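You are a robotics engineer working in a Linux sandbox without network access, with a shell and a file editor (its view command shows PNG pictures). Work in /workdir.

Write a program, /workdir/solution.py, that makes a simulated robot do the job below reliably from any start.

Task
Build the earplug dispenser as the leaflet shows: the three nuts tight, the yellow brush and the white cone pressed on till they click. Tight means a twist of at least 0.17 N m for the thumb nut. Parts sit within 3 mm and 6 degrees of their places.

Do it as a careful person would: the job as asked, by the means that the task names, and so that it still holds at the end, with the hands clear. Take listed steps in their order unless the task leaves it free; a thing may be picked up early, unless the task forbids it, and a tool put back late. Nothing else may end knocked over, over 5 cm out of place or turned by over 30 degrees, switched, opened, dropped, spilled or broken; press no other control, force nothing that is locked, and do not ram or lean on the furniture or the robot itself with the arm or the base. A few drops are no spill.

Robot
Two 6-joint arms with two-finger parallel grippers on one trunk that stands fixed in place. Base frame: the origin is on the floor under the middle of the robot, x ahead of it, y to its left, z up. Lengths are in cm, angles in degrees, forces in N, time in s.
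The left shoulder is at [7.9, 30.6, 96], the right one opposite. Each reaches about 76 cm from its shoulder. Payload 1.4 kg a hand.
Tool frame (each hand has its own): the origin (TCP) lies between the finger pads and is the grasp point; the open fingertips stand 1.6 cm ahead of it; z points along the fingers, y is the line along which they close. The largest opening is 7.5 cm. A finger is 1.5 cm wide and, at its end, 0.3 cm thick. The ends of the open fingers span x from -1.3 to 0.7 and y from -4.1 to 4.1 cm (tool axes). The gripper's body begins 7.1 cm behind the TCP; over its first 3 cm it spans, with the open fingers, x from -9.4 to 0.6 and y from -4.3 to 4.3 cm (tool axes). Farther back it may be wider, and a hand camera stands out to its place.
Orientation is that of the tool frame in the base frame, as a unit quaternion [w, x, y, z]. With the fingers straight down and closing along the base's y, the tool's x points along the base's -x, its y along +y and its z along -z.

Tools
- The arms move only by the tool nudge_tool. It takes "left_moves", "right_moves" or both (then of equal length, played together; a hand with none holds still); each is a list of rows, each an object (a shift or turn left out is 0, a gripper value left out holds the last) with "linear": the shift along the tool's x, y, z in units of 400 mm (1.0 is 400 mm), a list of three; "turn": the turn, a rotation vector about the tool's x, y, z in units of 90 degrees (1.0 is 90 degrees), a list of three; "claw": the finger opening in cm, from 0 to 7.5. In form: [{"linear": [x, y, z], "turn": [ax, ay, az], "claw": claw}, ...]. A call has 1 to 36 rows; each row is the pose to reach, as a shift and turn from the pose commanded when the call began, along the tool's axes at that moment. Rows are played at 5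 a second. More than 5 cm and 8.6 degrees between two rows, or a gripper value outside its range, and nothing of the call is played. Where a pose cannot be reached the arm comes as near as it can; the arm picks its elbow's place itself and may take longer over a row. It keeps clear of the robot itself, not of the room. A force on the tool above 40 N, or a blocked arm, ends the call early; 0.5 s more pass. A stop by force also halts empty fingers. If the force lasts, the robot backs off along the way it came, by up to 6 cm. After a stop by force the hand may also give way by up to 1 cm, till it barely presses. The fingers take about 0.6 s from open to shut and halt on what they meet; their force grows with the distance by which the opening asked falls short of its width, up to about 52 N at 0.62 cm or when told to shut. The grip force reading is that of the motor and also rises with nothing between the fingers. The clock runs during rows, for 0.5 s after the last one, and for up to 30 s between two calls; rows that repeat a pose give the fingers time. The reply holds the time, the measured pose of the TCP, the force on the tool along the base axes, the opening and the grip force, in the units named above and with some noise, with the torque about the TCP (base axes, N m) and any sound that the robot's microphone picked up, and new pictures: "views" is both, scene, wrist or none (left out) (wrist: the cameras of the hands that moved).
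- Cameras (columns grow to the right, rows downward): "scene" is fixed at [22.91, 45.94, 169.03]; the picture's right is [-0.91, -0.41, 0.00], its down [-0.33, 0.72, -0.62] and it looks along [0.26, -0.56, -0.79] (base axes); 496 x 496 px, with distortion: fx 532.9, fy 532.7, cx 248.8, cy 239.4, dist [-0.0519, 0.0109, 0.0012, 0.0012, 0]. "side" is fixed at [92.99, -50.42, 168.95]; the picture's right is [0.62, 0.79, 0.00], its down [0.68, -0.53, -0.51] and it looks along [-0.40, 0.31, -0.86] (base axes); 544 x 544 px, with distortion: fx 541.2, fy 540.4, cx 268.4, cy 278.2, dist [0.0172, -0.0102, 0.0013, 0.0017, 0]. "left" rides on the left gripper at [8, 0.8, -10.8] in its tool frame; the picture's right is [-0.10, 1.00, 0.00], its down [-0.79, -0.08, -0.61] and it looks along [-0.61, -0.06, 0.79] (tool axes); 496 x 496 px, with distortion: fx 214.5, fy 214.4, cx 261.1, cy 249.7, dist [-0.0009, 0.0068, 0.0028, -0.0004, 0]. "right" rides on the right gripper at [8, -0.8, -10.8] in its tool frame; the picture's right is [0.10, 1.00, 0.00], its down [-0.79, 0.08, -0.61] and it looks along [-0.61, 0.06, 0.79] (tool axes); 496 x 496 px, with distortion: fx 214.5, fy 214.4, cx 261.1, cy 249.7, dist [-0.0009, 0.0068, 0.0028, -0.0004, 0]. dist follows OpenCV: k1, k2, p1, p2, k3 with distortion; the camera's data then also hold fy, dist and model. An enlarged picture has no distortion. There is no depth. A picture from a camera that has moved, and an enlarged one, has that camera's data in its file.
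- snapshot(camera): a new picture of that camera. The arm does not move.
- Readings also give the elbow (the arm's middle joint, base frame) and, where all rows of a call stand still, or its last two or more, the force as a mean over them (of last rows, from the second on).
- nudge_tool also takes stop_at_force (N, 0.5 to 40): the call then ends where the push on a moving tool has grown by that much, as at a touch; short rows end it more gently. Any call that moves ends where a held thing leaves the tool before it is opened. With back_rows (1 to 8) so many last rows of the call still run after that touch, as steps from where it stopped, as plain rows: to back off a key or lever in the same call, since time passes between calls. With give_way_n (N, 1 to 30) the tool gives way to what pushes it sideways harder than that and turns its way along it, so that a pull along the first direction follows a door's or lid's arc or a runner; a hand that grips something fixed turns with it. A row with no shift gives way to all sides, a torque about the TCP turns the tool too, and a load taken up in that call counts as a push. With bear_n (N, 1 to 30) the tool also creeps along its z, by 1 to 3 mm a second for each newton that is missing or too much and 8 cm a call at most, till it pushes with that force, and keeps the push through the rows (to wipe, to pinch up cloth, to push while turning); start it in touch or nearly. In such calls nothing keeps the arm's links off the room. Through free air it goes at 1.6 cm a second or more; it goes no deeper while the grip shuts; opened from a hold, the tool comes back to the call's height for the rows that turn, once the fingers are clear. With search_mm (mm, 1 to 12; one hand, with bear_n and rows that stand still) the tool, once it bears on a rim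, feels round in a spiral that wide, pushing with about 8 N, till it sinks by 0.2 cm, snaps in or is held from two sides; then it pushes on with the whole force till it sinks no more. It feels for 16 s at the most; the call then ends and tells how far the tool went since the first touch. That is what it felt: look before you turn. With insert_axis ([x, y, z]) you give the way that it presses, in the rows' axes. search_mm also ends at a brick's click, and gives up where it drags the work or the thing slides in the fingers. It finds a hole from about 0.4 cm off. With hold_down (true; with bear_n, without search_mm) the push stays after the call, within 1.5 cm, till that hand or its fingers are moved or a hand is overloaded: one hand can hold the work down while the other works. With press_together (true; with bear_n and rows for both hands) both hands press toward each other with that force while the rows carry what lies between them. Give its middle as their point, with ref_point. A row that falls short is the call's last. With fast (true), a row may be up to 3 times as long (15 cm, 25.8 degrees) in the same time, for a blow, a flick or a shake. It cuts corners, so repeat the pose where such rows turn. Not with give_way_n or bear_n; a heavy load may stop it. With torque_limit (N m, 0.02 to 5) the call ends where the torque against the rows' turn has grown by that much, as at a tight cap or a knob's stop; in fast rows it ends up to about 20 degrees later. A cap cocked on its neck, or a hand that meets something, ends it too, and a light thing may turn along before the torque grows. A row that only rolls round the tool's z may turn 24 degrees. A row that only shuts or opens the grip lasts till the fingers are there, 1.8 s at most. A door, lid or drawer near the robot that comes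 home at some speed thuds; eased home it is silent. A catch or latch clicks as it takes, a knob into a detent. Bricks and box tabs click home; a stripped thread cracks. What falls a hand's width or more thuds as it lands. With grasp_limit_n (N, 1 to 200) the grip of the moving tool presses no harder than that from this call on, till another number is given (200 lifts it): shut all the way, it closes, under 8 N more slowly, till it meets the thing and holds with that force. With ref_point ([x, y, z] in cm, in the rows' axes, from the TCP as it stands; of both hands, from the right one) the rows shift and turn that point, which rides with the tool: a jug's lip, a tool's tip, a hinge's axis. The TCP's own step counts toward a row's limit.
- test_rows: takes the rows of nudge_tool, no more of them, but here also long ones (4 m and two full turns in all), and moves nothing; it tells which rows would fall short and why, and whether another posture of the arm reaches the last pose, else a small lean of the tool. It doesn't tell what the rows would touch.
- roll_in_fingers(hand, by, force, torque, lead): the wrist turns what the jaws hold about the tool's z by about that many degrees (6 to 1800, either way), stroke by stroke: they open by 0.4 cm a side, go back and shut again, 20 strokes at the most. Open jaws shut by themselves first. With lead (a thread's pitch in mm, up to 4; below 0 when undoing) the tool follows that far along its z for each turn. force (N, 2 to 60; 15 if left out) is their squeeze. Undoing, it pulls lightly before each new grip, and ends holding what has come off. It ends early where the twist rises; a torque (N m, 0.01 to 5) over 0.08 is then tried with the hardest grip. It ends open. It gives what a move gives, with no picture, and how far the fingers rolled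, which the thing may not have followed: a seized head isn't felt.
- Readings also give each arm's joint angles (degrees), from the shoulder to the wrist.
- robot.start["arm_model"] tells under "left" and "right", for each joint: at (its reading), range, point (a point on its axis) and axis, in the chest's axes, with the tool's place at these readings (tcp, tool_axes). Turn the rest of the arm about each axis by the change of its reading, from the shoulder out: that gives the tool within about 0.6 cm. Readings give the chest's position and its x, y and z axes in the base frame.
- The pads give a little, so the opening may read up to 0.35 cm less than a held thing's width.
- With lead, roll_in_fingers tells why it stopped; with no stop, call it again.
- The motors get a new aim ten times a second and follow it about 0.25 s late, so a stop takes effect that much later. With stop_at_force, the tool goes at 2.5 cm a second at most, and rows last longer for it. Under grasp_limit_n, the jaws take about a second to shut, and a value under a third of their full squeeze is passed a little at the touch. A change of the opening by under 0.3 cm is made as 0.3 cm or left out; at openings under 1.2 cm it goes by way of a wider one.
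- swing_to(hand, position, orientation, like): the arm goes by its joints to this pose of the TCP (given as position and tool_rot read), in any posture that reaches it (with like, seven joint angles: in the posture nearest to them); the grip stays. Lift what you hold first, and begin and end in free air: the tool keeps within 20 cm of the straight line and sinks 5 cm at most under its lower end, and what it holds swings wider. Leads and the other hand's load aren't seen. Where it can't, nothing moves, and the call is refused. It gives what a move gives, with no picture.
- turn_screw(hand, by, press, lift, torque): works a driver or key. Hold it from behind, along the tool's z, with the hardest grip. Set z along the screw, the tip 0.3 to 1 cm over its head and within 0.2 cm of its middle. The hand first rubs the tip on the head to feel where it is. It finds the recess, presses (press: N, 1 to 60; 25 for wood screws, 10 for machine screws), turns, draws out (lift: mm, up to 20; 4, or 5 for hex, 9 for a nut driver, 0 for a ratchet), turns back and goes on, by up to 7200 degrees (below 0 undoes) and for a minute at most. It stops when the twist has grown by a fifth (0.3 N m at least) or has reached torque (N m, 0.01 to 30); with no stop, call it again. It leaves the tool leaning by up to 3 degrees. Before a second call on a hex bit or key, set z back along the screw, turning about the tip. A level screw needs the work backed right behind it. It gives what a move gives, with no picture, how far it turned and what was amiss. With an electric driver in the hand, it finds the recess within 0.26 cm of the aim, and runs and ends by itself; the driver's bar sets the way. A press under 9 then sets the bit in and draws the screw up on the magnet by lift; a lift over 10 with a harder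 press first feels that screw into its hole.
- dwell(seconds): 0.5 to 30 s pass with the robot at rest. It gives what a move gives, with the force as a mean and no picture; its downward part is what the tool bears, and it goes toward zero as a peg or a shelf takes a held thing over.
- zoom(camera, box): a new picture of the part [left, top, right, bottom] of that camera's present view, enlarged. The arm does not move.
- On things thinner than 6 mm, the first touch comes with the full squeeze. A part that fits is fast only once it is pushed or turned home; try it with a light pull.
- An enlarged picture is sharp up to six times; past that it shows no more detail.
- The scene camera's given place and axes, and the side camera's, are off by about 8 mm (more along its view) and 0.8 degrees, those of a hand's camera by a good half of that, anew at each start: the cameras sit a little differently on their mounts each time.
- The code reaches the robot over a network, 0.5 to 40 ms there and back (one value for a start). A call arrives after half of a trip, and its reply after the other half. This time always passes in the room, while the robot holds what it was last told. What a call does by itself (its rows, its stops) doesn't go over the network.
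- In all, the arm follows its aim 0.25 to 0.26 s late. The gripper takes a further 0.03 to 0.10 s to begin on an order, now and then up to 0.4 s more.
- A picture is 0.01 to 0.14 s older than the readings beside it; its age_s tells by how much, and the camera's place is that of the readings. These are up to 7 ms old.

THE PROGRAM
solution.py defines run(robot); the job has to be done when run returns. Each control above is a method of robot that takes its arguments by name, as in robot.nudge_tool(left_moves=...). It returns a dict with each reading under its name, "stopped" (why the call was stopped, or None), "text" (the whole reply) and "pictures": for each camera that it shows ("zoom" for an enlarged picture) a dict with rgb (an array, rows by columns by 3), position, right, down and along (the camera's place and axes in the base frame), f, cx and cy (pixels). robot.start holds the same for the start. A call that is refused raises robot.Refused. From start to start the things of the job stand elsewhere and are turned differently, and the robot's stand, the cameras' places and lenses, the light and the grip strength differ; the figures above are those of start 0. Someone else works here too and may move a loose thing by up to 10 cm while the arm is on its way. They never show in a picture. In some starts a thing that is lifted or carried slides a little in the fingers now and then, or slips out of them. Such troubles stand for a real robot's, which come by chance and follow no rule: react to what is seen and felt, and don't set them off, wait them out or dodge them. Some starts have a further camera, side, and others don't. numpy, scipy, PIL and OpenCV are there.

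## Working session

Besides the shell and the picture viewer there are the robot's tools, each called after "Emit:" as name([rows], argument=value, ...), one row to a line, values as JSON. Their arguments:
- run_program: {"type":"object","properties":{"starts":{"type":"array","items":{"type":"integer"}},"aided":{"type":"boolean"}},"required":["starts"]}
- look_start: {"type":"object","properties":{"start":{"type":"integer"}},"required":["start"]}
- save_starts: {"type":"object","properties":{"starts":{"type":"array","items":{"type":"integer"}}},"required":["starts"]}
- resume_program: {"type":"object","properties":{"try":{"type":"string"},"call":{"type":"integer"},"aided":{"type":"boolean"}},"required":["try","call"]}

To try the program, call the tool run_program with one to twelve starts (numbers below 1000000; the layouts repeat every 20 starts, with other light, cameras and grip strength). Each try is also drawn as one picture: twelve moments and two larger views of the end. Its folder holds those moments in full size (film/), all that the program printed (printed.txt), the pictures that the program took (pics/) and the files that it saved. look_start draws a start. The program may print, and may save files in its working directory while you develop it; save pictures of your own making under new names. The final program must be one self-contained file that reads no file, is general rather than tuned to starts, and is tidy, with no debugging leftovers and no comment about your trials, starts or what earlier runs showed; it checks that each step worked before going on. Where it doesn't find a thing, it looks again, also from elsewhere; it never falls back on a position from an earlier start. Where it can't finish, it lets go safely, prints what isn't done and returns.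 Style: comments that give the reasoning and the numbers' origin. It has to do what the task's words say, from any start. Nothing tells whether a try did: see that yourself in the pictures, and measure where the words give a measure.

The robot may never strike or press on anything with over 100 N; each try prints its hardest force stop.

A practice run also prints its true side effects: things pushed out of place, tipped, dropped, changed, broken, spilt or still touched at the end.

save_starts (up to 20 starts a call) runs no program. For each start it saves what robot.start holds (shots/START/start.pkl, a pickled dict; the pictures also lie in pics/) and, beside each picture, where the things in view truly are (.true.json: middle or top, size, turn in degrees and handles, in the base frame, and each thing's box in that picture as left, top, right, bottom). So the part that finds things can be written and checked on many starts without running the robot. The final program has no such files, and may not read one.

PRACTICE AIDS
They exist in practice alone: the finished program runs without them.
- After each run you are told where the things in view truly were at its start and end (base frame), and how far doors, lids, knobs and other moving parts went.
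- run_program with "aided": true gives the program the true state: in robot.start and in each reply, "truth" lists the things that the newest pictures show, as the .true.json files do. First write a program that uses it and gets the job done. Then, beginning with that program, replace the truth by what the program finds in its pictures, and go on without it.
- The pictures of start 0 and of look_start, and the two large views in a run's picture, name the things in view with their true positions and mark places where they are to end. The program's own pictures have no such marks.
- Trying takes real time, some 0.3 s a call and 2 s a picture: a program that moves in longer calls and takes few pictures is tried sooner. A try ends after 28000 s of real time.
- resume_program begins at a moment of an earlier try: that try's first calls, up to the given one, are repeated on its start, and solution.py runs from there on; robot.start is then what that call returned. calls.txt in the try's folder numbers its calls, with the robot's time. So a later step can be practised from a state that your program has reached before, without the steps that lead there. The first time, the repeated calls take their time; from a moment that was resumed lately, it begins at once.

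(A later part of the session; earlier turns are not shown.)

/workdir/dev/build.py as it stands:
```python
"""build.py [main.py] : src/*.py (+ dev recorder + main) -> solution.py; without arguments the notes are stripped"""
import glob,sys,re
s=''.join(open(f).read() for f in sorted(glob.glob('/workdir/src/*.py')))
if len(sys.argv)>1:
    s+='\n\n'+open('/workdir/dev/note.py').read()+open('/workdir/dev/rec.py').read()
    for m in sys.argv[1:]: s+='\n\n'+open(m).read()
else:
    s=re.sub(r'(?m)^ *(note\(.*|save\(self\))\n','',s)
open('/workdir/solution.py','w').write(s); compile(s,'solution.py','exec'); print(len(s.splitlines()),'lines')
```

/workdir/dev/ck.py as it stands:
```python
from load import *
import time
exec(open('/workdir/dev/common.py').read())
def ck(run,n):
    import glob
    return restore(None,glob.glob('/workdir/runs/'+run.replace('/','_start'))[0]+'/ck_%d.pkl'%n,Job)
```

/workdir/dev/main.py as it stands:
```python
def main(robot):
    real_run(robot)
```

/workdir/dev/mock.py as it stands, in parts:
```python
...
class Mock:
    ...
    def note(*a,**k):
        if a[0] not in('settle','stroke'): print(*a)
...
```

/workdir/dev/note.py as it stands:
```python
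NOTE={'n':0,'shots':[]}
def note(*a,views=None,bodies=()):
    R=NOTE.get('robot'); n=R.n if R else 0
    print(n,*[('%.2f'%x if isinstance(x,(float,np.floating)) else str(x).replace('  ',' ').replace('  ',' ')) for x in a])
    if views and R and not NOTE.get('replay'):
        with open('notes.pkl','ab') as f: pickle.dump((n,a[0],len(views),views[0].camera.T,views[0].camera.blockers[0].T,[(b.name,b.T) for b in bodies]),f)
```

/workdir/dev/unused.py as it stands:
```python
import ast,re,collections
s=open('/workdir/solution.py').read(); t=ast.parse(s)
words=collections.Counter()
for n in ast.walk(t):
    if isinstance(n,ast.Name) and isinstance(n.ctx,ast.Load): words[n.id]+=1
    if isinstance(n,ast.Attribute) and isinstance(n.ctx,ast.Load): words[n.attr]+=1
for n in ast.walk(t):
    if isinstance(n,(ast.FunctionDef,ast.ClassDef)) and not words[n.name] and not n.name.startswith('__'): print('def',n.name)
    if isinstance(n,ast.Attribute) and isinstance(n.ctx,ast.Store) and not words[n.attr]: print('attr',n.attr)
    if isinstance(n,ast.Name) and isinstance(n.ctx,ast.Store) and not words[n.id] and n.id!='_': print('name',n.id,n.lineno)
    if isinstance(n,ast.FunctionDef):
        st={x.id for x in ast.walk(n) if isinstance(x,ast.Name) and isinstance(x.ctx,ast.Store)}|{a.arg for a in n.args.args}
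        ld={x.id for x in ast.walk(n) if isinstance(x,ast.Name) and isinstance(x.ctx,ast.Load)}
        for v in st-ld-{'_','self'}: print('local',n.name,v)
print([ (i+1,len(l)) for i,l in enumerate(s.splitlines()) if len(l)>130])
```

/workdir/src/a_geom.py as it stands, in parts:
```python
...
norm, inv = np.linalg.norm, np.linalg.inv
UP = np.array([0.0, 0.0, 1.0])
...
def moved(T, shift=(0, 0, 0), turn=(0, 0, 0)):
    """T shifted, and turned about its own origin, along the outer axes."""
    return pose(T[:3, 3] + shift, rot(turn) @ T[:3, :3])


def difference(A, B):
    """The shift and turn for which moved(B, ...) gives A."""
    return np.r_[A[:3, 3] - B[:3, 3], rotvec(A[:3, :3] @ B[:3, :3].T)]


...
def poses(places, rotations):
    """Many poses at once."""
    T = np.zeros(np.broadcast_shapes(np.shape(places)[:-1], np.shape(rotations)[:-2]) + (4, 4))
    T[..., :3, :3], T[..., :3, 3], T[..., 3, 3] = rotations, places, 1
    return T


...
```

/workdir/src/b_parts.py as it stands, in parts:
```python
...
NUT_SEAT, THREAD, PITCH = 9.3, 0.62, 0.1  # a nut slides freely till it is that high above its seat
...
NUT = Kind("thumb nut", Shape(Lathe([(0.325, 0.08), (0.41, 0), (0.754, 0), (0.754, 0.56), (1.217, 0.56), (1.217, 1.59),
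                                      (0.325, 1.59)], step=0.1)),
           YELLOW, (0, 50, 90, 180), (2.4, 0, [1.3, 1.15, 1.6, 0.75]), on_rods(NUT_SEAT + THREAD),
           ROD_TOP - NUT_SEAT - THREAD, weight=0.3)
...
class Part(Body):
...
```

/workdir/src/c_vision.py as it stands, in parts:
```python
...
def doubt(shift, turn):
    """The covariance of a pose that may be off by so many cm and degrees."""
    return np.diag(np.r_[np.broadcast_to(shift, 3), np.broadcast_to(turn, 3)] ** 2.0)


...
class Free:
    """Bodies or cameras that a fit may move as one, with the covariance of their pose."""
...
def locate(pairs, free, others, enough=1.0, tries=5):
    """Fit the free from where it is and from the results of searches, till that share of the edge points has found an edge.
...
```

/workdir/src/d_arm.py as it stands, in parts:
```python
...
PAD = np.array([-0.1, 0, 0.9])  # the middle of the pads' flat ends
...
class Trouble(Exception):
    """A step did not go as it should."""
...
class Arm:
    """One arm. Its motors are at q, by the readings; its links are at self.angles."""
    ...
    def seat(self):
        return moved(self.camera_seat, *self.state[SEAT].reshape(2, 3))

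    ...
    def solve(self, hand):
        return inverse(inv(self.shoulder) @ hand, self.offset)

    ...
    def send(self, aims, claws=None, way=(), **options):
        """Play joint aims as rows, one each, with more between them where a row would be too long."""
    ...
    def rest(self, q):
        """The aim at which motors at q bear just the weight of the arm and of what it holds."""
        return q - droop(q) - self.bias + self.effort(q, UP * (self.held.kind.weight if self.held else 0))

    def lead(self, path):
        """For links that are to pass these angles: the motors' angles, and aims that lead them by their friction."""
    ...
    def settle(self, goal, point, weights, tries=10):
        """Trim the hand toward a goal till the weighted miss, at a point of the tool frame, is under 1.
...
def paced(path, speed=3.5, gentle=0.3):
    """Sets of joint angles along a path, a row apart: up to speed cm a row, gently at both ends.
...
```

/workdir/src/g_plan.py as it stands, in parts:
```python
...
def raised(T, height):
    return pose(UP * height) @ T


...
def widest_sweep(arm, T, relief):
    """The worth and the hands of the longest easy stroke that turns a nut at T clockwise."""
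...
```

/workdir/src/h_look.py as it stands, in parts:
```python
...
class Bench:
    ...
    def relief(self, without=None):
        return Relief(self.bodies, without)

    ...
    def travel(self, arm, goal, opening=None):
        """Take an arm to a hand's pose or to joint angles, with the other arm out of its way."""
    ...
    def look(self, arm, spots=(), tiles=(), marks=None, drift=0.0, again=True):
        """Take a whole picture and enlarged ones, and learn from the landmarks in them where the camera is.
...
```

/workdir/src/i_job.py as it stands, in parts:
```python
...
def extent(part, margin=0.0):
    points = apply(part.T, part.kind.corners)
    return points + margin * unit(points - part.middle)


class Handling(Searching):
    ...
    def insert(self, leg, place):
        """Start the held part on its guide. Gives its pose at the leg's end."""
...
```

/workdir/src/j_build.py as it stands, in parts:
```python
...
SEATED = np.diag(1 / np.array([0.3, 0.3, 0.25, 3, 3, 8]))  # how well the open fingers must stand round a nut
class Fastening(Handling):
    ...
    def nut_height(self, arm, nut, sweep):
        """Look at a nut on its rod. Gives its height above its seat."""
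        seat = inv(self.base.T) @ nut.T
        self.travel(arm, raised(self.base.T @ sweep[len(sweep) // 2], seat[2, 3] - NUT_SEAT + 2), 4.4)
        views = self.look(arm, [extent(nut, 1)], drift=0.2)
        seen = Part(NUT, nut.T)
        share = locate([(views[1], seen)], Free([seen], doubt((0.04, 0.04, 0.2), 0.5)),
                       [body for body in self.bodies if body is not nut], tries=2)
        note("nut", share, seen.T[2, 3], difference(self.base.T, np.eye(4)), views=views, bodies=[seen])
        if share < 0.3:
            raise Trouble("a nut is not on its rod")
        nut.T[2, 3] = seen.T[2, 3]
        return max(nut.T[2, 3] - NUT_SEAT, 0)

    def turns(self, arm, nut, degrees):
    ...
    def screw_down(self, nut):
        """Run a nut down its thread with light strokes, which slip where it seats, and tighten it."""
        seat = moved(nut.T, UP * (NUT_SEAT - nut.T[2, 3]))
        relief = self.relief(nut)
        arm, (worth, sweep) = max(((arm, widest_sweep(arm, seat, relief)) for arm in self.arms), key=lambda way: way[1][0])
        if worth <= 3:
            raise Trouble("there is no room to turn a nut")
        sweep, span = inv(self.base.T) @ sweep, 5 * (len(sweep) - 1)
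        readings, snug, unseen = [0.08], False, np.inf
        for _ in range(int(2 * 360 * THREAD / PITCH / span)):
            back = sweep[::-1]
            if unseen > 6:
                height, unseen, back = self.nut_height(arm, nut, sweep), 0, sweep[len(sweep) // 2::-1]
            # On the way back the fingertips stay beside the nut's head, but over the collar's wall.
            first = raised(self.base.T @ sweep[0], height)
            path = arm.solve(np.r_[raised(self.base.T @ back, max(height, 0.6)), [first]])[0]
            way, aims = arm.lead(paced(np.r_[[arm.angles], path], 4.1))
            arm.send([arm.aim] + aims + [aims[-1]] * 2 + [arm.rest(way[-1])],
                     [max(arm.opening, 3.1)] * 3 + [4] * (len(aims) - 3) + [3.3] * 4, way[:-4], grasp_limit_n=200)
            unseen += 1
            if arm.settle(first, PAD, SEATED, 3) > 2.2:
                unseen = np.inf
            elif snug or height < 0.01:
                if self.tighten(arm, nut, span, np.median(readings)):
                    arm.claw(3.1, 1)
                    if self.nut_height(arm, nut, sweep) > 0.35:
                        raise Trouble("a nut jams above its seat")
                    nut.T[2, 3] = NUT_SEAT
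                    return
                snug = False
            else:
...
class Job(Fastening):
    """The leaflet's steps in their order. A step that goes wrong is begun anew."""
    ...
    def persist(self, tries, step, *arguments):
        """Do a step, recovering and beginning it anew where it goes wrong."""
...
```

```bash
cd /workdir; cp -r src dev/src_old8; cat > dev/s_.py <<'E'
import sys; sys.path.insert(0,'dev'); from ed import *
sub('j_build','''        seat = inv(self.base.T) @ nut.T
        self.travel(arm, raised(self.base.T @ sweep[len(sweep) // 2], seat[2, 3] - NUT_SEAT + 2), 4.4)
        views = self.look(arm, [extent(nut, 1)], drift=0.2)
        seen = Part(NUT, nut.T)
        share = locate([(views[1], seen)], Free([seen], doubt((0.04, 0.04, 0.2), 0.5)),
                       [body for body in self.bodies if body is not nut], tries=2)
        note("nut", share, seen.T[2, 3], difference(self.base.T, np.eye(4)), views=views, bodies=[seen])
        if share < 0.3:
            raise Trouble("a nut is not on its rod")
        nut.T[2, 3] = seen.T[2, 3]
        return max(nut.T[2, 3] - NUT_SEAT, 0)
''','''        for lift in (2, 4.5, 7):  # from low down, the collar's wall may hide it
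            self.travel(arm, raised(self.base.T @ sweep[len(sweep) // 2], nut.T[2, 3] - NUT_SEAT + lift), 4.4)
            views = self.look(arm, [extent(nut, 1)], drift=0.2)
            seen = Part(NUT, nut.T)
            share = locate([(views[1], seen)], Free([seen], doubt((0.04, 0.04, 0.2), 0.5)),
                           [body for body in self.bodies if body is not nut], tries=2)
            note("nut", share, seen.T[2, 3], difference(self.base.T, np.eye(4)), views=views, bodies=[seen])
            if share > 0.3:
                nut.T[2, 3] = seen.T[2, 3]
                return max(nut.T[2, 3] - NUT_SEAT, 0)
        raise Trouble("a nut is not to be seen on its rod")

    def swing(self, arm, hands, opening):
        """Open the fingers and take them through these poses. Tells whether they have come to the last."""
        way, aims = arm.lead(paced(np.r_[[arm.angles], arm.solve(hands)[0]], 4.1))
        claws = [max(arm.opening, 3.1) if row < 3 else 4 for row in range(len(aims))] + [opening] * 4
        arm.send([arm.aim] + aims + [aims[-1]] * 2 + [arm.rest(way[-1])], claws, way[:-4], grasp_limit_n=200)
        return arm.settle(hands[-1], PAD, SEATED, 3) < 2.2
''')
sub('j_build','''        readings, snug, unseen = [0.08], False, np.inf
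''','''        readings, snug, wary, unseen = [0.08], False, False, np.inf
''')
sub('j_build','''            # On the way back the fingertips stay beside the nut's head, but over the collar's wall.
            first = raised(self.base.T @ sweep[0], height)
            path = arm.solve(np.r_[raised(self.base.T @ back, max(height, 0.6)), [first]])[0]
            way, aims = arm.lead(paced(np.r_[[arm.angles], path], 4.1))
            arm.send([arm.aim] + aims + [aims[-1]] * 2 + [arm.rest(way[-1])],
                     [max(arm.opening, 3.1)] * 3 + [4] * (len(aims) - 3) + [3.3] * 4, way[:-4], grasp_limit_n=200)
            unseen += 1
            if arm.settle(first, PAD, SEATED, 3) > 2.2:
                unseen = np.inf
''','''            # The quick way back keeps the fingertips beside the nut's head, but over the collar's wall. The wary way
            # passes over the nut, halts, and comes straight down. Where a finger lands on the nut, the other is tried.
            hands = np.r_[raised(self.base.T @ back, max(height, 0.6)), raised(self.base.T @ sweep[:1], height)]
            if wary:
                self.swing(arm, raised(self.base.T @ back, height + 1.3), 4)
            unseen += 1
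            if not self.swing(arm, hands[-1:] if wary else hands, 3.3):
                unseen, wary = np.inf, not wary
''')
E
python dev/s_.py; python dev/build.py dev/common.py dev/main.py; grep -h "tighten" runs/041_start22[036]/log.txt | cut -c1-250; cat dev/mock.py | head -70; grep -n "def travel" -A40 src/h_look.py | head -70
```

```text
2360 lines
648 tighten 70 [ 0.04 0.02 -0.03 -0.01 0. -0.03] 2.23
660 tighten 70 [0.01 0. 0.05 0.16 0.15 0.24 0.25] 2.28
665 tighten 12 [0.37 0.41] 2.23
823 tighten 90 [0.02 0.05 0.04 0.05 0.15 0.22 0.24 0.29 0.33 0.37] 2.26
931 tighten 81 [0.03 0.02 0.01 0.07 0.16 0.24 0.24 0.3 0.35] 2.26
681 tighten 70 [ 0.03 -0.01 0.01 0.04 0.1 0.12] 2.22
689 tighten 24 [0.17 0.26 0.28 0.38] 2.26
880 tighten 65 [-0.04 0.01 0. 0.06 0.07 0.11] 2.26
920 tighten 20 [0.2 0.21 0.27 0.35] 2.26
1034 tighten 20 [0.22 0.25 0.3 0.37] 2.22
548 tighten 97 [ 0.01 0.06 -0. 0.09 0.09 0.07 0.17 0.21 0.21 0.32 0.33 0.42] 2.24
642 tighten 220 [-0.02 0. 0. 0. 0.03 -0.05 -0.01 0.02 0.02 0.01 0. -0.01 0.05 0.09 0.18 0.19 0.25 0.27] 2.26
648 tighten 12 [0.31 0.37] 2.24
751 tighten 220 [ 0. -0.01 -0.02 0. -0.05 0. -0.02 0.03 0. 0.01 -0.03 0.03 0.06 0.06 0.1 0.18 0.22 0.28] 2.24
757 tighten 12 [0.38 0.42] 2.26
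from ck import *
def save(B): pass
SCREW=True
class Mock:
    class Refused(Exception): pass
    def __init__(s,B):
        s.B=B; s.q={a.side:a.q.copy() for a in B.arms}; s.cmd={a.side:forward(a.aim) for a in B.arms}; s.w={a.side:a.opening for a in B.arms}
        s.f={a.side:0 for a in B.arms}; s.t=0; s.turn=0; s.tz=0; s.n=0
    def reply(s):
        r={'clock':s.t,'stopped':None,'text':''}
        for d,q in s.q.items():
            T,p,_=chain(q); j=q*((1,1,1,1,-1,1) if d=='right' else (-1,1,1,1,1,-1))+(0,0,90,0,90,0)
            r.update({d+'_joint angles':np.insert(j,2,0).round(1).tolist(),d+'_position':T[:3,3]+SHOULDERS[d],d+'_elbow':p[2]+SHOULDERS[d],d+'_gripper_width':s.w[d],d+'_grip_force':s.f[d],d+'_wrist_torque':[0,0,s.tz],d+'_ft_force':[0,0,0]})
        return r
    def nudge_tool(s,**kw):
        import json; json.dumps(kw); s.n+=1
        d='right' if 'right_moves' in kw else 'left'; T0=s.cmd[d]; rows=kw[d+'_moves']; assert 0<len(rows)<=36
        for m in rows:
            T=T0@pose(np.array(m['linear'])*40,rot(np.array(m['turn'])*90)); e=difference(T,s.cmd[d])
            if norm(e[:3])>5 or norm(e[3:])>8.6: raise s.Refused(str(e))
            s.cmd[d]=T; aim=inverse(T)[0]; q=s.q[d]; old=forward(q); c=aim+droop(q); s.q[d]=np.clip(q,c-friction(q),c+friction(q))
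            if 'claw' in m: assert 0<=m['claw']<=7.5; s.w[d]=max(m['claw'],2.35); s.f[d]=min(52,(s.w[d]-m['claw'])*84)
            if s.f[d]>4:
                s.turn=min(s.turn-difference(forward(s.q[d]),old)[5],2232+(90 if s.f[d]>30 else 6)); s.tz=.08+max(s.turn-2232,0)*.012
        s.t+=len(rows)/5+.5
        return s.reply()
if __name__=='__main__':
  for run,n in(('026/120',819),('026/123',633)):
    B=ck(run,n); R=B.robot=Mock(B)
    for a in B.arms: a.robot=R
    def nh(arm,nut,sweep):
        seat = inv(B.base.T) @ nut.T
        B.travel(arm, raised(B.base.T @ sweep[len(sweep) // 2], seat[2, 3] - NUT_SEAT + 2), 4.4)
        nut.T[2,3]=NUT_SEAT+THREAD-R.turn/3600+np.random.normal()*.05; print('h',arm.side,len(sweep),round(nut.T[2,3],2),end=' '); return max(nut.T[2,3]-NUT_SEAT,0)
    B.nut_height=nh
    def note(*a,**k):
        if a[0] not in('settle','stroke'): print(*a)
    for nut in [p for p in B.built[1:] if p.kind is NUT]:
        R.turn=0; t=R.t; t0=time.time(); B.persist(3,B.screw_down,nut); print('done',R.turn,R.tz,R.t-t,R.n,time.time()-t0)
    B.leave(); print([parked(a) for a in B.arms])
44:    def travel(self, arm, goal, opening=None):
45-        """Take an arm to a hand's pose or to joint angles, with the other arm out of its way."""
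46-        for other in self.arms:
47-            if other is not arm and np.shape(goal) == (4, 4) and not parked(other):
48-                self.travel(other, PARKED[other.side])
49-        if np.shape(goal) == (4, 4):
50-            goal = arm.solve(goal)[0].clip(LOW, HIGH)
51-        path = self.relief(arm.held).route(arm, goal, arm.opening if opening is None else opening)
52-        rows = paced(path, 3.0 if arm.held else 4.0)
53-        # The fingers keep their opening till they have risen clear of what they stood beside.
54-        claws = [opening if k >= min(6, len(rows) // 2) else None for k in range(len(rows) + 3)]
55-        return arm.follow(rows, claws, clear=True)
56-
57-    def viewpoint(self, arm, target, distance, slant, skew, lead):
58-        """The hand's pose from which its camera sees a target, lead degrees off the picture's middle, clear of the fingers.
59-
60-        The view slants from the vertical as asked: more where the arm would be stretched, less where it would be cramped."""
61-        x, y, _ = target - arm.shoulder[:3, 3]
62-        azimuth, tilts, seat = np.degrees(np.arctan2(y, x)) + skew, np.arange(slant % 3 - 15, 78, 3), arm.seat
63-        sights = np.array([attitude(azimuth, tilt) for tilt in tilts])
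64-        R = sights @ rot((0, angle(seat[:3, 2], UP) - lead, 0))
65-        hands = poses(target - distance * sights[:, :, 2] - R @ seat[:3, 3], R)
66-        q, beyond = arm.solve(hands)
67-        lack = (beyond + 2.5).clip(0) + (3 - trunk_clearance(arm, hands)).clip(0) + 0.2 * norm(q - q.clip(LOW, HIGH), axis=1)
68-        return hands[(100 * lack + np.abs(tilts - slant)).argmin()]
69-
70-    def seat_camera(self, arm):
71-        """Learn how the camera sits on its hand from its view of the fingers, against the bright table."""
72-        foot = arm.shoulder[:3, 3] * (1, 1, 0)
73-        out = (-13, -22 if arm.side == "right" else 22, 0) - foot
74-        self.travel(arm, self.viewpoint(arm, foot + min(norm(out), 41) * unit(out), 28, 25, 0, 0), 7)
75-        views = []
76-        for opening in (7, 4, 0.8):
77-            arm.claw(opening)
78-            blockers = [Body("fingers", fingers(arm.opening), np.eye(4)), Body("palm", PALM, np.eye(4))]
79-            views.append(arm.picture(Camera(arm.seat, blockers), 120, 170, 280))
80-        free = Free([view.camera for view in views], arm.spread[SEAT, SEAT])
81-        locate([(view, view.camera.blockers[0]) for view in views], free, [], 0.6)
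82-        arm.learn(np.eye(36)[SEAT], free)
83-
84-    def look(self, arm, spots=(), tiles=(), marks=None, drift=0.0, again=True):
```

```bash
cd /workdir; ls runs/041_start219/ck* | tr '\n' ' '; cat > dev/s_.py <<'E'
from mock import *
import glob
n219=max(int(f.split('_')[-1][:-4]) for f in glob.glob('/workdir/runs/041_start219/ck*'))
for run,n in(('041/219',n219),('041/224',904)):
    B=ck(run,n); R=B.robot=Mock(B)
    for a in B.arms: a.robot=R
    nut=B.built[-1]
    seat = moved(nut.T, UP * (NUT_SEAT - nut.T[2, 3])); relief=B.relief(nut)
    arm,(w,sw)=max(((a,widest_sweep(a,seat,relief)) for a in B.arms),key=lambda x:x[1][0])
    print(run,arm.side,w,len(sw),nut.T[:3,3])
    for lift in (2,4.5,7):
        h=raised(sw[len(sw)//2],lift); print(lift,'cam',(h@arm.seat)[:3,3],arm.solve(h))
    cnt=[0]
    def look(arm,spots=(),**k): return [None,None]
    B.look=look
    def fake(pairs,free,others,tries=1):
        cnt[0]+=1; pairs[0][1].T[2,3]=NUT_SEAT+THREAD-R.turn/3600
        return 0.0 if cnt[0]%3==1 else .7
    G=Job.swing.__globals__; G['locate']=fake
    G['note']=lambda *a,**k: print(a[0][:3],'%.2f'%a[-1 if a[0]=='settle' else 1],end=' ')
    old=Arm.settle; k=[0]
    def st(s,*a):
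        k[0]+=1; r=old(s,*a); return 5 if k[0] in (3,20,21,22) else r
    Arm.settle=st
    t=R.t; t0=time.time(); B.persist(3,B.screw_down,nut); print('\ndone',R.turn,R.tz,R.t-t,R.n,time.time()-t0)
    Arm.settle=old
E
cd dev; timeout 400 python s_.py 2>&1 | cut -c1-2500 | head -30
```

```text
runs/041_start219/ck_141.pkl runs/041_start219/ck_178.pkl runs/041_start219/ck_219.pkl runs/041_start219/ck_280.pkl runs/041_start219/ck_315.pkl runs/041_start219/ck_347.pkl runs/041_start219/ck_391.pkl runs/041_start219/ck_427.pkl runs/041_start219/ck_467.pkl runs/041_start219/ck_503.pkl runs/041_start219/ck_541.pkl runs/041_start219/ck_573.pkl runs/041_start219/ck_90.pkl 041/219 right 5.206990384537429 11 [ 6.54 -0.05  9.92]
2 cam [-6.52 -3.82 10.07] (array([ 15.67,  52.41, -12.1 , -18.4 ,  -1.44,   0.55]), np.float64(-5.612536956597225))
4.5 cam [-6.52 -3.82 12.57] (array([ 15.67,  49.88, -13.59, -14.38,  -1.44,   0.55]), np.float64(-5.270121652061221))
7 cam [-6.52 -3.82 15.07] (array([ 15.67,  47.74, -15.75, -10.08,  -1.44,   0.55]), np.float64(-4.789186261356441))
nut 0.00 nut 0.70 set 0.57 str 0.62 set 0.45 str 0.61 set 0.43 nut 0.70 set 0.59 set 0.85 str 0.59 set 0.43 set 0.95 str 0.58 set 0.40 set 0.96 str 0.56 set 0.39 set 0.97 str 0.55 set 0.39 set 0.97 str 0.54 set 0.39 set 0.98 str 0.52 set 0.39 set 0.98 str 0.51 nut 0.00 nut 0.70 set 0.19 set 0.66 str 0.50 set 0.24 set 0.67 nut 0.70 set 0.32 nut 0.00 nut 0.70 set 0.22 set 0.41 str 0.48 set 0.19 set 0.40 str 0.47 set 0.17 set 0.37 str 0.45 set 0.17 set 0.38 str 0.44 set 0.17 set 0.39 str 0.43 set 0.17 set 0.39 str 0.41 set 0.18 set 0.39 str 0.40 nut 0.70 set 0.19 set 0.29 str 0.38 set 0.15 set 0.33 str 0.37 set 0.14 set 0.33 str 0.36 set 0.14 set 0.32 str 0.34 set 0.14 set 0.32 str 0.33 set 0.13 set 0.32 str 0.31 set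 0.16 set 0.32 str 0.30 nut 0.00 nut 0.70 set 0.08 set 0.24 str 0.29 set 0.10 set 0.21 str 0.27 set 0.11 set 0.22 str 0.26 set 0.11 set 0.22 str 0.25 set 0.11 set 0.22 str 0.23 set 0.12 set 0.23 str 0.22 set 0.12 set 0.23 str 0.20 nut 0.70 set 0.14 set 0.15 str 0.19 set 0.11 set 0.18 str 0.18 set 0.11 set 0.18 str 0.16 set 0.11 set 0.18 str 0.15 set 0.11 set 0.18 str 0.13 set 0.11 set 0.19 str 0.12 set 0.11 set 0.19 str 0.11 nut 0.00 nut 0.70 set 0.06 set 0.12 str 0.09 set 0.07 set 0.12 str 0.08 set 0.07 set 0.12 str 0.07 set 0.08 set 0.12 str 0.05 set 0.06 set 0.13 str 0.04 set 0.08 set 0.14 str 0.02 set 0.09 set 0.12 str 0.01 nut 0.70 set 0.11 set 0.09 tig 24.00 nut 0.00 nut 0.70 
done 2261.8868977408865 0.4386427728906383 483.6000000000002 172 8.705573320388794
041/224 right 16.18047752657131 25 [-2.18 -6.29  9.92]
2 cam [-14.27  -9.81  15.33] (array([12.76, 34.75,  0.56, 11.36,  1.16, -0.78]), np.float64(-10.788085353817998))
4.5 cam [-14.27  -9.81  17.83] (array([12.74, 32.98, -2.58, 16.27,  1.17, -0.79]), np.float64(-9.924815070006424))
7 cam [-14.27  -9.81  20.33] (array([12.73, 31.65, -6.34, 21.36,  1.19, -0.8 ]), np.float64(-8.931262406941798))
nut 0.00 nut 0.70 set 1.05 str 0.62 set 0.99 str 0.59 set 0.89 nut 0.70 set 0.77 set 0.73 str 0.55 set 0.81 set 0.72 str 0.52 set 0.70 set 0.66 str 0.49 set 0.68 set 0.58 str 0.45 set 0.64 set 0.56 str 0.42 set 0.61 set 0.52 str 0.39 set 0.61 set 0.50 str 0.35 nut 0.00 nut 0.70 set 0.97 set 0.38 str 0.32 set 0.96 set 0.35 nut 0.70 set 0.25 nut 0.00 nut 0.70 set 0.52 set 0.24 str 0.29 set 0.55 set 0.23 str 0.25 set 0.54 set 0.24 str 0.22 set 0.53 set 0.24 str 0.19 set 0.55 set 0.22 str 0.15 set 0.54 set 0.25 str 0.12 set 0.54 set 0.22 str 0.09 nut 0.70 set 0.49 set 0.19 str 0.05 set 0.46 set 0.20 str 0.02 set 0.44 set 0.20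 tig 24.00 nut 0.00 nut 0.70 
done 2262.337846816698 0.4440541618003754 306.7 95 5.254829406738281
```

View /workdir/runs/041_start220/film.png

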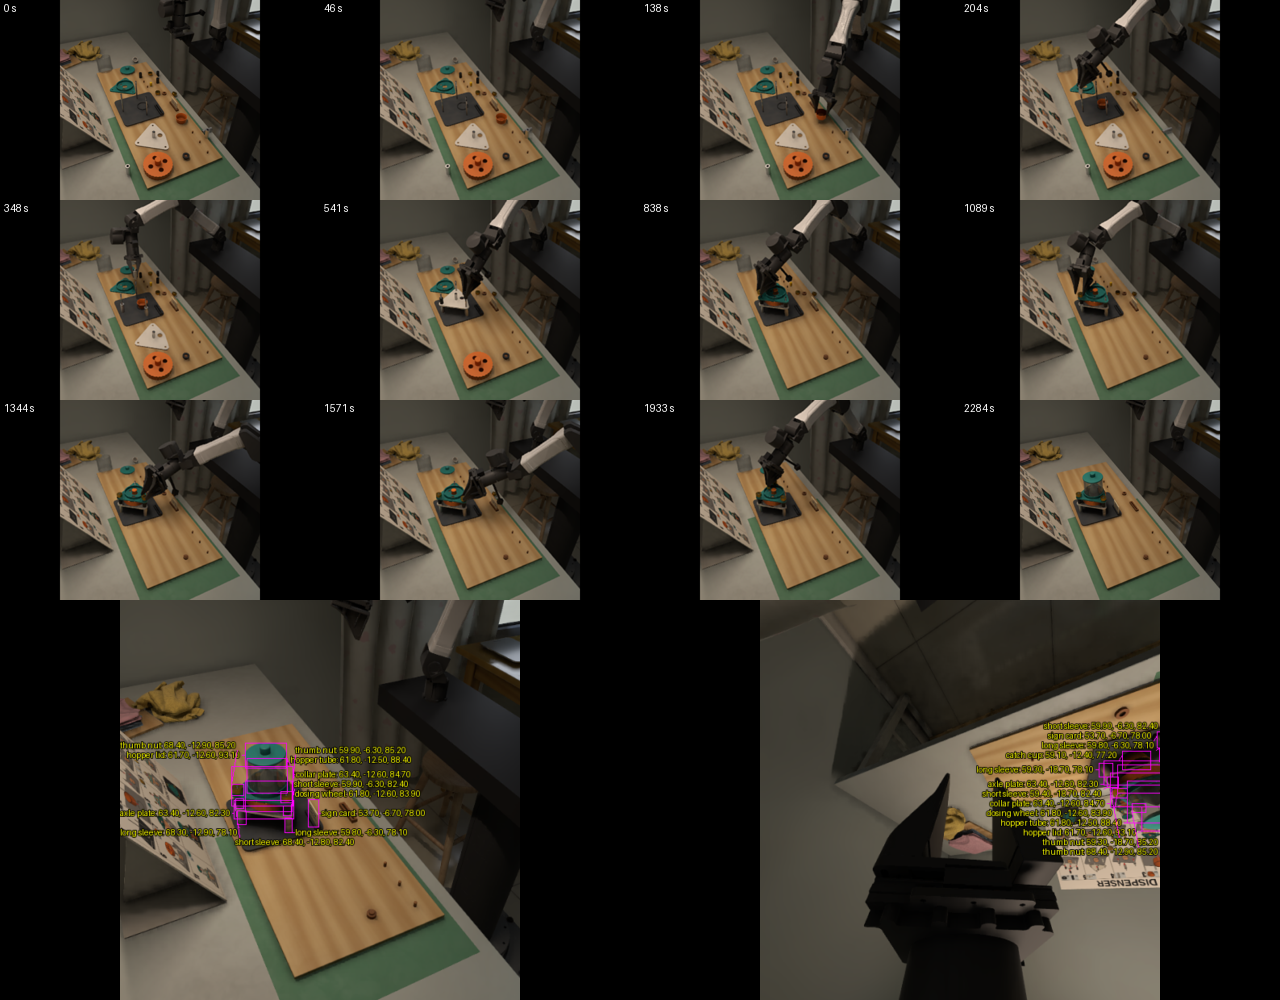

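```bash
cd /workdir; for s in 220 223; do echo == $s; grep " nut 0\.\| nut 1\." runs/041_start$s/log.txt | grep -v "thumb" | cut -c1-90; done; ls runs/041_start220/film; sed -n 680,700p runs/041_start221/log.txt | cut -c1-150
```

```text
== 220
555 nut 0.71 9.89 [ 0.18 -0.1 0. 0. 0. -0.93]
573 nut 0.73 9.75 [ 0.18 -0.13 0. 0. 0. -1.14]
594 nut 0.75 9.61 [ 0.21 -0.13 0. 0. 0. -1.3 ]
614 nut 0.73 9.47 [ 0.19 -0.06 0. 0. 0. -1.36]
636 nut 0.67 9.34 [ 0.19 -0.11 0. 0. 0. -1.55]
670 nut 0.66 9.30 [ 0.25 -0.12 0. 0. 0. -1.45]
711 nut 0.58 9.90 [ 0.33 -0.21 0. 0. 0. -0.79]
740 nut 0.61 9.72 [ 0.63 -0.26 0. 0. 0. -1.27]
766 nut 0.58 9.54 [ 0.72 -0.28 0. 0. 0. -1.54]
794 nut 0.63 9.37 [ 0.8 -0.31 0. 0. 0. -1.87]
828 nut 0.66 9.28 [ 0.89 -0.34 0. 0. 0. -2.3 ]
863 nut 0.70 9.90 [ 0.9 -0.27 0. 0. 0. -2.43]
883 nut 0.70 9.66 [ 0.92 -0.32 0. 0. 0. -2.34]
906 nut 0.68 9.43 [ 0.92 -0.4 0. 0. 0. -2.39]
936 nut 0.68 9.29 [ 0.91 -0.55 0. 0. 0. -2.37]
== 223
569 nut 0.64 9.89 [0.02 0.06 0. 0. 0. 0.11]
593 nut 0.64 9.74 [ 0.02 -0.04 0. 0. 0. -0.07]
617 nut 0.69 9.60 [-0.05 -0.03 0. 0. 0. 0.05]
641 nut 0.60 9.48 [-0.06 -0.02 0. 0. 0. 0. ]
663 nut 0.62 9.36 [ 0. -0.07 0. 0. 0. 0. ]
694 nut 0.63 9.31 [ 0.04 0.01 0. 0. 0. -0.22]
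724 nut 0.60 9.87 [-0.03 -0.1 0. 0. 0. -0.18]
754 nut 0.61 9.75 [-0.12 0.12 0. 0. 0. 0.56]
774 nut 0.61 9.63 [-0.21 0.1 0. 0. 0. 0.83]
805 nut 0.60 9.53 [-0.17 0.23 0. 0. 0. 1.55]
830 nut 0.61 9.42 [-0.28 0.3 0. 0. 0. 2. ]
859 nut 0.59 9.34 [-0.25 0.3 0. 0. 0. 2.2 ]
889 nut 0.56 9.30 [-0.27 0.38 0. 0. 0. 2.59]
897 nut 0.56 9.29 [-0.25 0.43 0. 0. 0. 2.44]
905 nut 0.57 9.29 [-0.26 0.4 0. 0. 0. 2.57]
913 nut 0.56 9.29 [-0.26 0.43 0. 0. 0. 2.54]
925 nut 0.56 9.29 [-0.44 0.19 0. 0. 0. 2.53]
962 nut 0.67 9.90 [-0.22 0.44 0. 0. 0. 2.76]
989 nut 0.66 9.64 [-0.21 0.53 0. 0. 0. 3.23]
1014 nut 0.66 9.42 [-0.09 0.44 0. 0. 0. 3.77]
1039 nut 0.70 9.29 [-0.07 0.36 0. 0. 0. 3.91]
00_0s.png
01_46s.png
02_138s.png
03_204s.png
04_348s.png
05_541s.png
06_838s.png
07_1089s.png
08_1344s.png
09_1571s.png
10_1933s.png
11_2284s.png
1014 nut 0.73 9.27 [ 0.41 -0.06 0. 0. 0. 0.22]
1014 SAVED real 5537
1014 LEG brush right 12.77 False 2065.70
1017 look right 0.00 0.69 0.95 [-0.02 -0.01 0.02 0. 0.01 -0.04]
1017 refit brush 0.69 [-20.09 -7.19 -0.47] 90.01
1017 TROUBLE the brush can't be reached
Setback: the brush can't be reached.
1021 look right 0.00 0.56 3.17 [-0.07 0.04 0.06 0.18 -0.14 0.14]
1024 look right 0.00 0.55 3.05 [-0.04 -0.08 0.09 -0.12 -0.15 -0.08]
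1024 found brush 0.44 [-21.28 -7.23 -0.44] 93.96
1024 LEG brush left 15.58 False 1757.60
1028 look left 0.00 0.66 4.22 [-0.11 0.02 0.06 0.23 -0.21 0.26]
1028 refit brush 0.71 [-20.08 -7.21 -0.47] 90.03
1029 STOP ["left hand out of reach, approached as far as the arm can: row 25 (row 25: the arm would meet the robot's body; short by 0.4 cm and 0.0 deg
1032 look left 0.00 0.59 2.90 [ 0.16 0.08 -0.05 0.02 0.14 0.04]
1032 refit brush 0.52 [-19.95 -7.16 -0.39] 89.98
1035 look left 0.00 0.57 2.15 [ 0.03 0.05 0.01 0.07 0.18 -0.11]
1035 refit brush 0.60 [-19.98 -7.13 -0.42] 90.01
1036 settle 0 0.64
1040 settle 3 0.54
1042 took brush left 1.16 50.40 [ 0.01 -0.06 0.03 -0.04 0.22 -0.1 ]
```

```bash
cd /workdir; python dev/build.py && python dev/unused.py; grep -n "note(\|save(\|open(\|pickle\|truth\|extra(\|TODO" solution.py | head; awk 'length>130' solution.py | wc -l; sed -n 1,30p solution.py; grep -n "#" solution.py | grep -v "^[0-9]*:# -----" | sed 's/^\([0-9]*\):.*# /\1 /' | cut -c1-130
```

```text
2283 lines
[]
0
from functools import cached_property, lru_cache
from itertools import product

import cv2
import numpy as np
from scipy.ndimage import maximum_filter
from scipy.spatial import ConvexHull
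from scipy.spatial.transform import Rotation

cv2.setNumThreads(1)
norm, inv = np.linalg.norm, np.linalg.inv
UP = np.array([0.0, 0.0, 1.0])


# ---------------------------------------------------------------- poses (4 x 4, cm)

def rot(vector):
    """Rotation matrix of a rotation vector in degrees."""
    return cv2.Rodrigues(np.radians(np.asarray(vector, float)))[0]


def rotvec(R):
    """Rotation vector, in degrees, of a rotation matrix."""
    return Rotation.from_matrix(R).as_rotvec(degrees=True)


def pose(p=(0, 0, 0), R=None):
    T = np.eye(4)
    T[:3, 3] = p
    if R is not None:
87 A solid lists points along its edges: place, tangent and the outward normals of the two
88 faces that meet there. Seen from an eye, an edge shows where exactly one of its faces is
89 turned to the eye (an outline), or both are and they meet sharply (a crease).
127 The flank's outline lies where its normal stands square to the line of sight.
280 Sizes (cm) were fitted to enlarged pictures. The world frame has its origin on the board's
281 top, under the axle of the finished dispenser; x points to the leaflet and z up. A part's own
282 frame has its origin under its axis, and stands as the part does in the dispenser.
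284 the table under the board's top, and that over the floor
289 a nut slides freely till it is that high above its seat
301 where the ring and the brush stand on theirs
387 The big parts have their own places on the board. They help to tell the board from afar.
390 how high over the base a part lies that has fallen on one of these
437 The root evens out the contrast of edges between dark and between bright things.
617 Each round moves the edges by about its reach in pixels, however far that takes the pose.
641 An edge is known to about 0.4 px, a shape to about 0.1 mm.
648 Neighbouring points err alike, so only one in four counts.
675 Lengths are those of robot.start["arm_model"]. Poses are reckoned from the shoulder: the
676 first joint's axis at the height of the second.
679 Of the seven joint readings the third stays 0. The others count from these middles, in these senses.
683 where the last two axes meet, in the tool frame
685 the third joint's angle with the elbow straight
686 shoulder to wrist, and what is spared of that to keep the elbow bent by 13 degrees
688 N m for each degree that a joint trails its aim
689 degrees by which a joint that moves misses its goal
726 a straighter elbow gains next to nothing
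768 One finger, as fitted to the hand cameras' pictures: its cross-sections from the tip to the root.
773 the middle of the pads' flat ends
781 What the readings don't tell about an arm, learnt from its camera by a Kalman filter: the
782 shoulder's pose, each joint's zero, the camera's seat, each joint's sag for a N m, half its
783 play, and a remainder that only holds near the present posture.
807 -1 to 1: on which side of its play each joint lies
808 what the last landings add to friction and droop
811 the part in the fingers
812 whether a clip was heard to go home
813 its pose in the tool frame: now, and when it was taken
849 too near the trunk or too far out: 2.5 cm toward the middle of its reach
986 it is two rows late
1016 as near as the arm can come
1077 Very many poses are scored at once against all views: by edges where the part would have
1078 them, and by its colour. The best are shaken, scored again and at last fitted.
1082 scores; shadows and stray edges seldom reach the first
1083 ranges of x and y that are searched
1094 an edge seen end on has no steady direction
1133 pixels for a cm
1142 Parts stand on the pegs, whose edges then lie too near their own.
1204 it can only lean on the board's edge
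1249 A second guess close by is kept, as the first may have gone for the part's shadow.
1293 Everything stands on the table and is reached from above, so a map of heights tells all:
1294 a hand that is above it is free, and so is its way straight up.
1298 kept sideways: the fingers keep one, the rest of the hand the next
1299 long moves pass over the tallest loose part, wherever someone may have put it
1307 Behind the board leans the leaflet; beside it lie other people's things.
1327 At each z: the x of the slanted edge, and how far the inner and the outer face stand back.
1337 The rail, the gripper's barrel, the block on it and the camera's bar.
1344 The camera is a drum behind its lens. It hangs under the fingers and so limits how flat they can lie.
1347 The wrist's motor stands out from the last joint, and does not turn with it.
1350 from the camera nearly to the pads
1357 A part that is seen far back shows that the table is free up to there.
1415 The jaws always close across a part's axis. A grasp has to suit both the place where the part
1416 lies and the place where it goes; where none does, the part is set down on the board between
1417 two grasps, which also hands it from one arm to the other. Costs are plain numbers: about 1
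1418 for something that is a little awkward.
1422 how much wider than a part the jaws open, margin, cost
1430 far off, each degree counts
1431 the only way to take the card
1433 A wall is taken where it crosses the fingers, which is farther back the flatter they lie.
1439 held by the pads' corners only
1488 the camera rules out most
1532 the upper pad
1554 a grasp like one that went wrong costs more
1557 For each arm and grasp: the cost of all that is still to do, where the leg ends and whether it is the last.
1562 the steeper the fingers, the less a hard push bends the wrist
1572 upright places first; lying ones only where those don't help
1595 The fingertips cover the nut's head and no more, which keeps them off the collar beside it.
1628 one clear view of the board gives twice that
1630 from higher up the hands' cameras see more
1634 whether the last look found its landmarks
1657 The fingers keep their opening till they have risen clear of what they stood beside.
1710 the arm may not have come to rest yet
1723 the easiest to tell come first
1832 On level ground it can only lie in a few ways, which settles its height and tilt.
1841 along this line it looks the same
1852 The jaws centre it and set it square; along them it may have slid or swung, now and then a long way.
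1859 Only its size in the picture tells how far off a part is. Blur makes a small one look up to 2 mm too far.
1860 Knurls and an edge-on view leave it in doubt: such a part is taken to have slid up or down rather than away.
1898 something hides it from here, so the first look has to do
1918 a light touch first lets hand and part find each other's middle
1924 The jaws have drawn the part to their middle and set it square.
1933 on a part that is square the pads give by more
1995 The aim is least sure along the line of sight. The card gets more tries, as it can't be set down elsewhere.
2040 N m: about twice what the task asks, since the reading is good to some hundredths only
2041 how well the open fingers must stand round a nut
2049 from low down, the collar's wall may hide it
2103 The quick way back keeps the fingertips beside the nut's head, but over the collar's wall. The wary way
2104 passes over the nut, halts, and comes straight down. Where a finger lands on the nut, the other is tried.
2160 it can't be under its place; from above it may only look so
```

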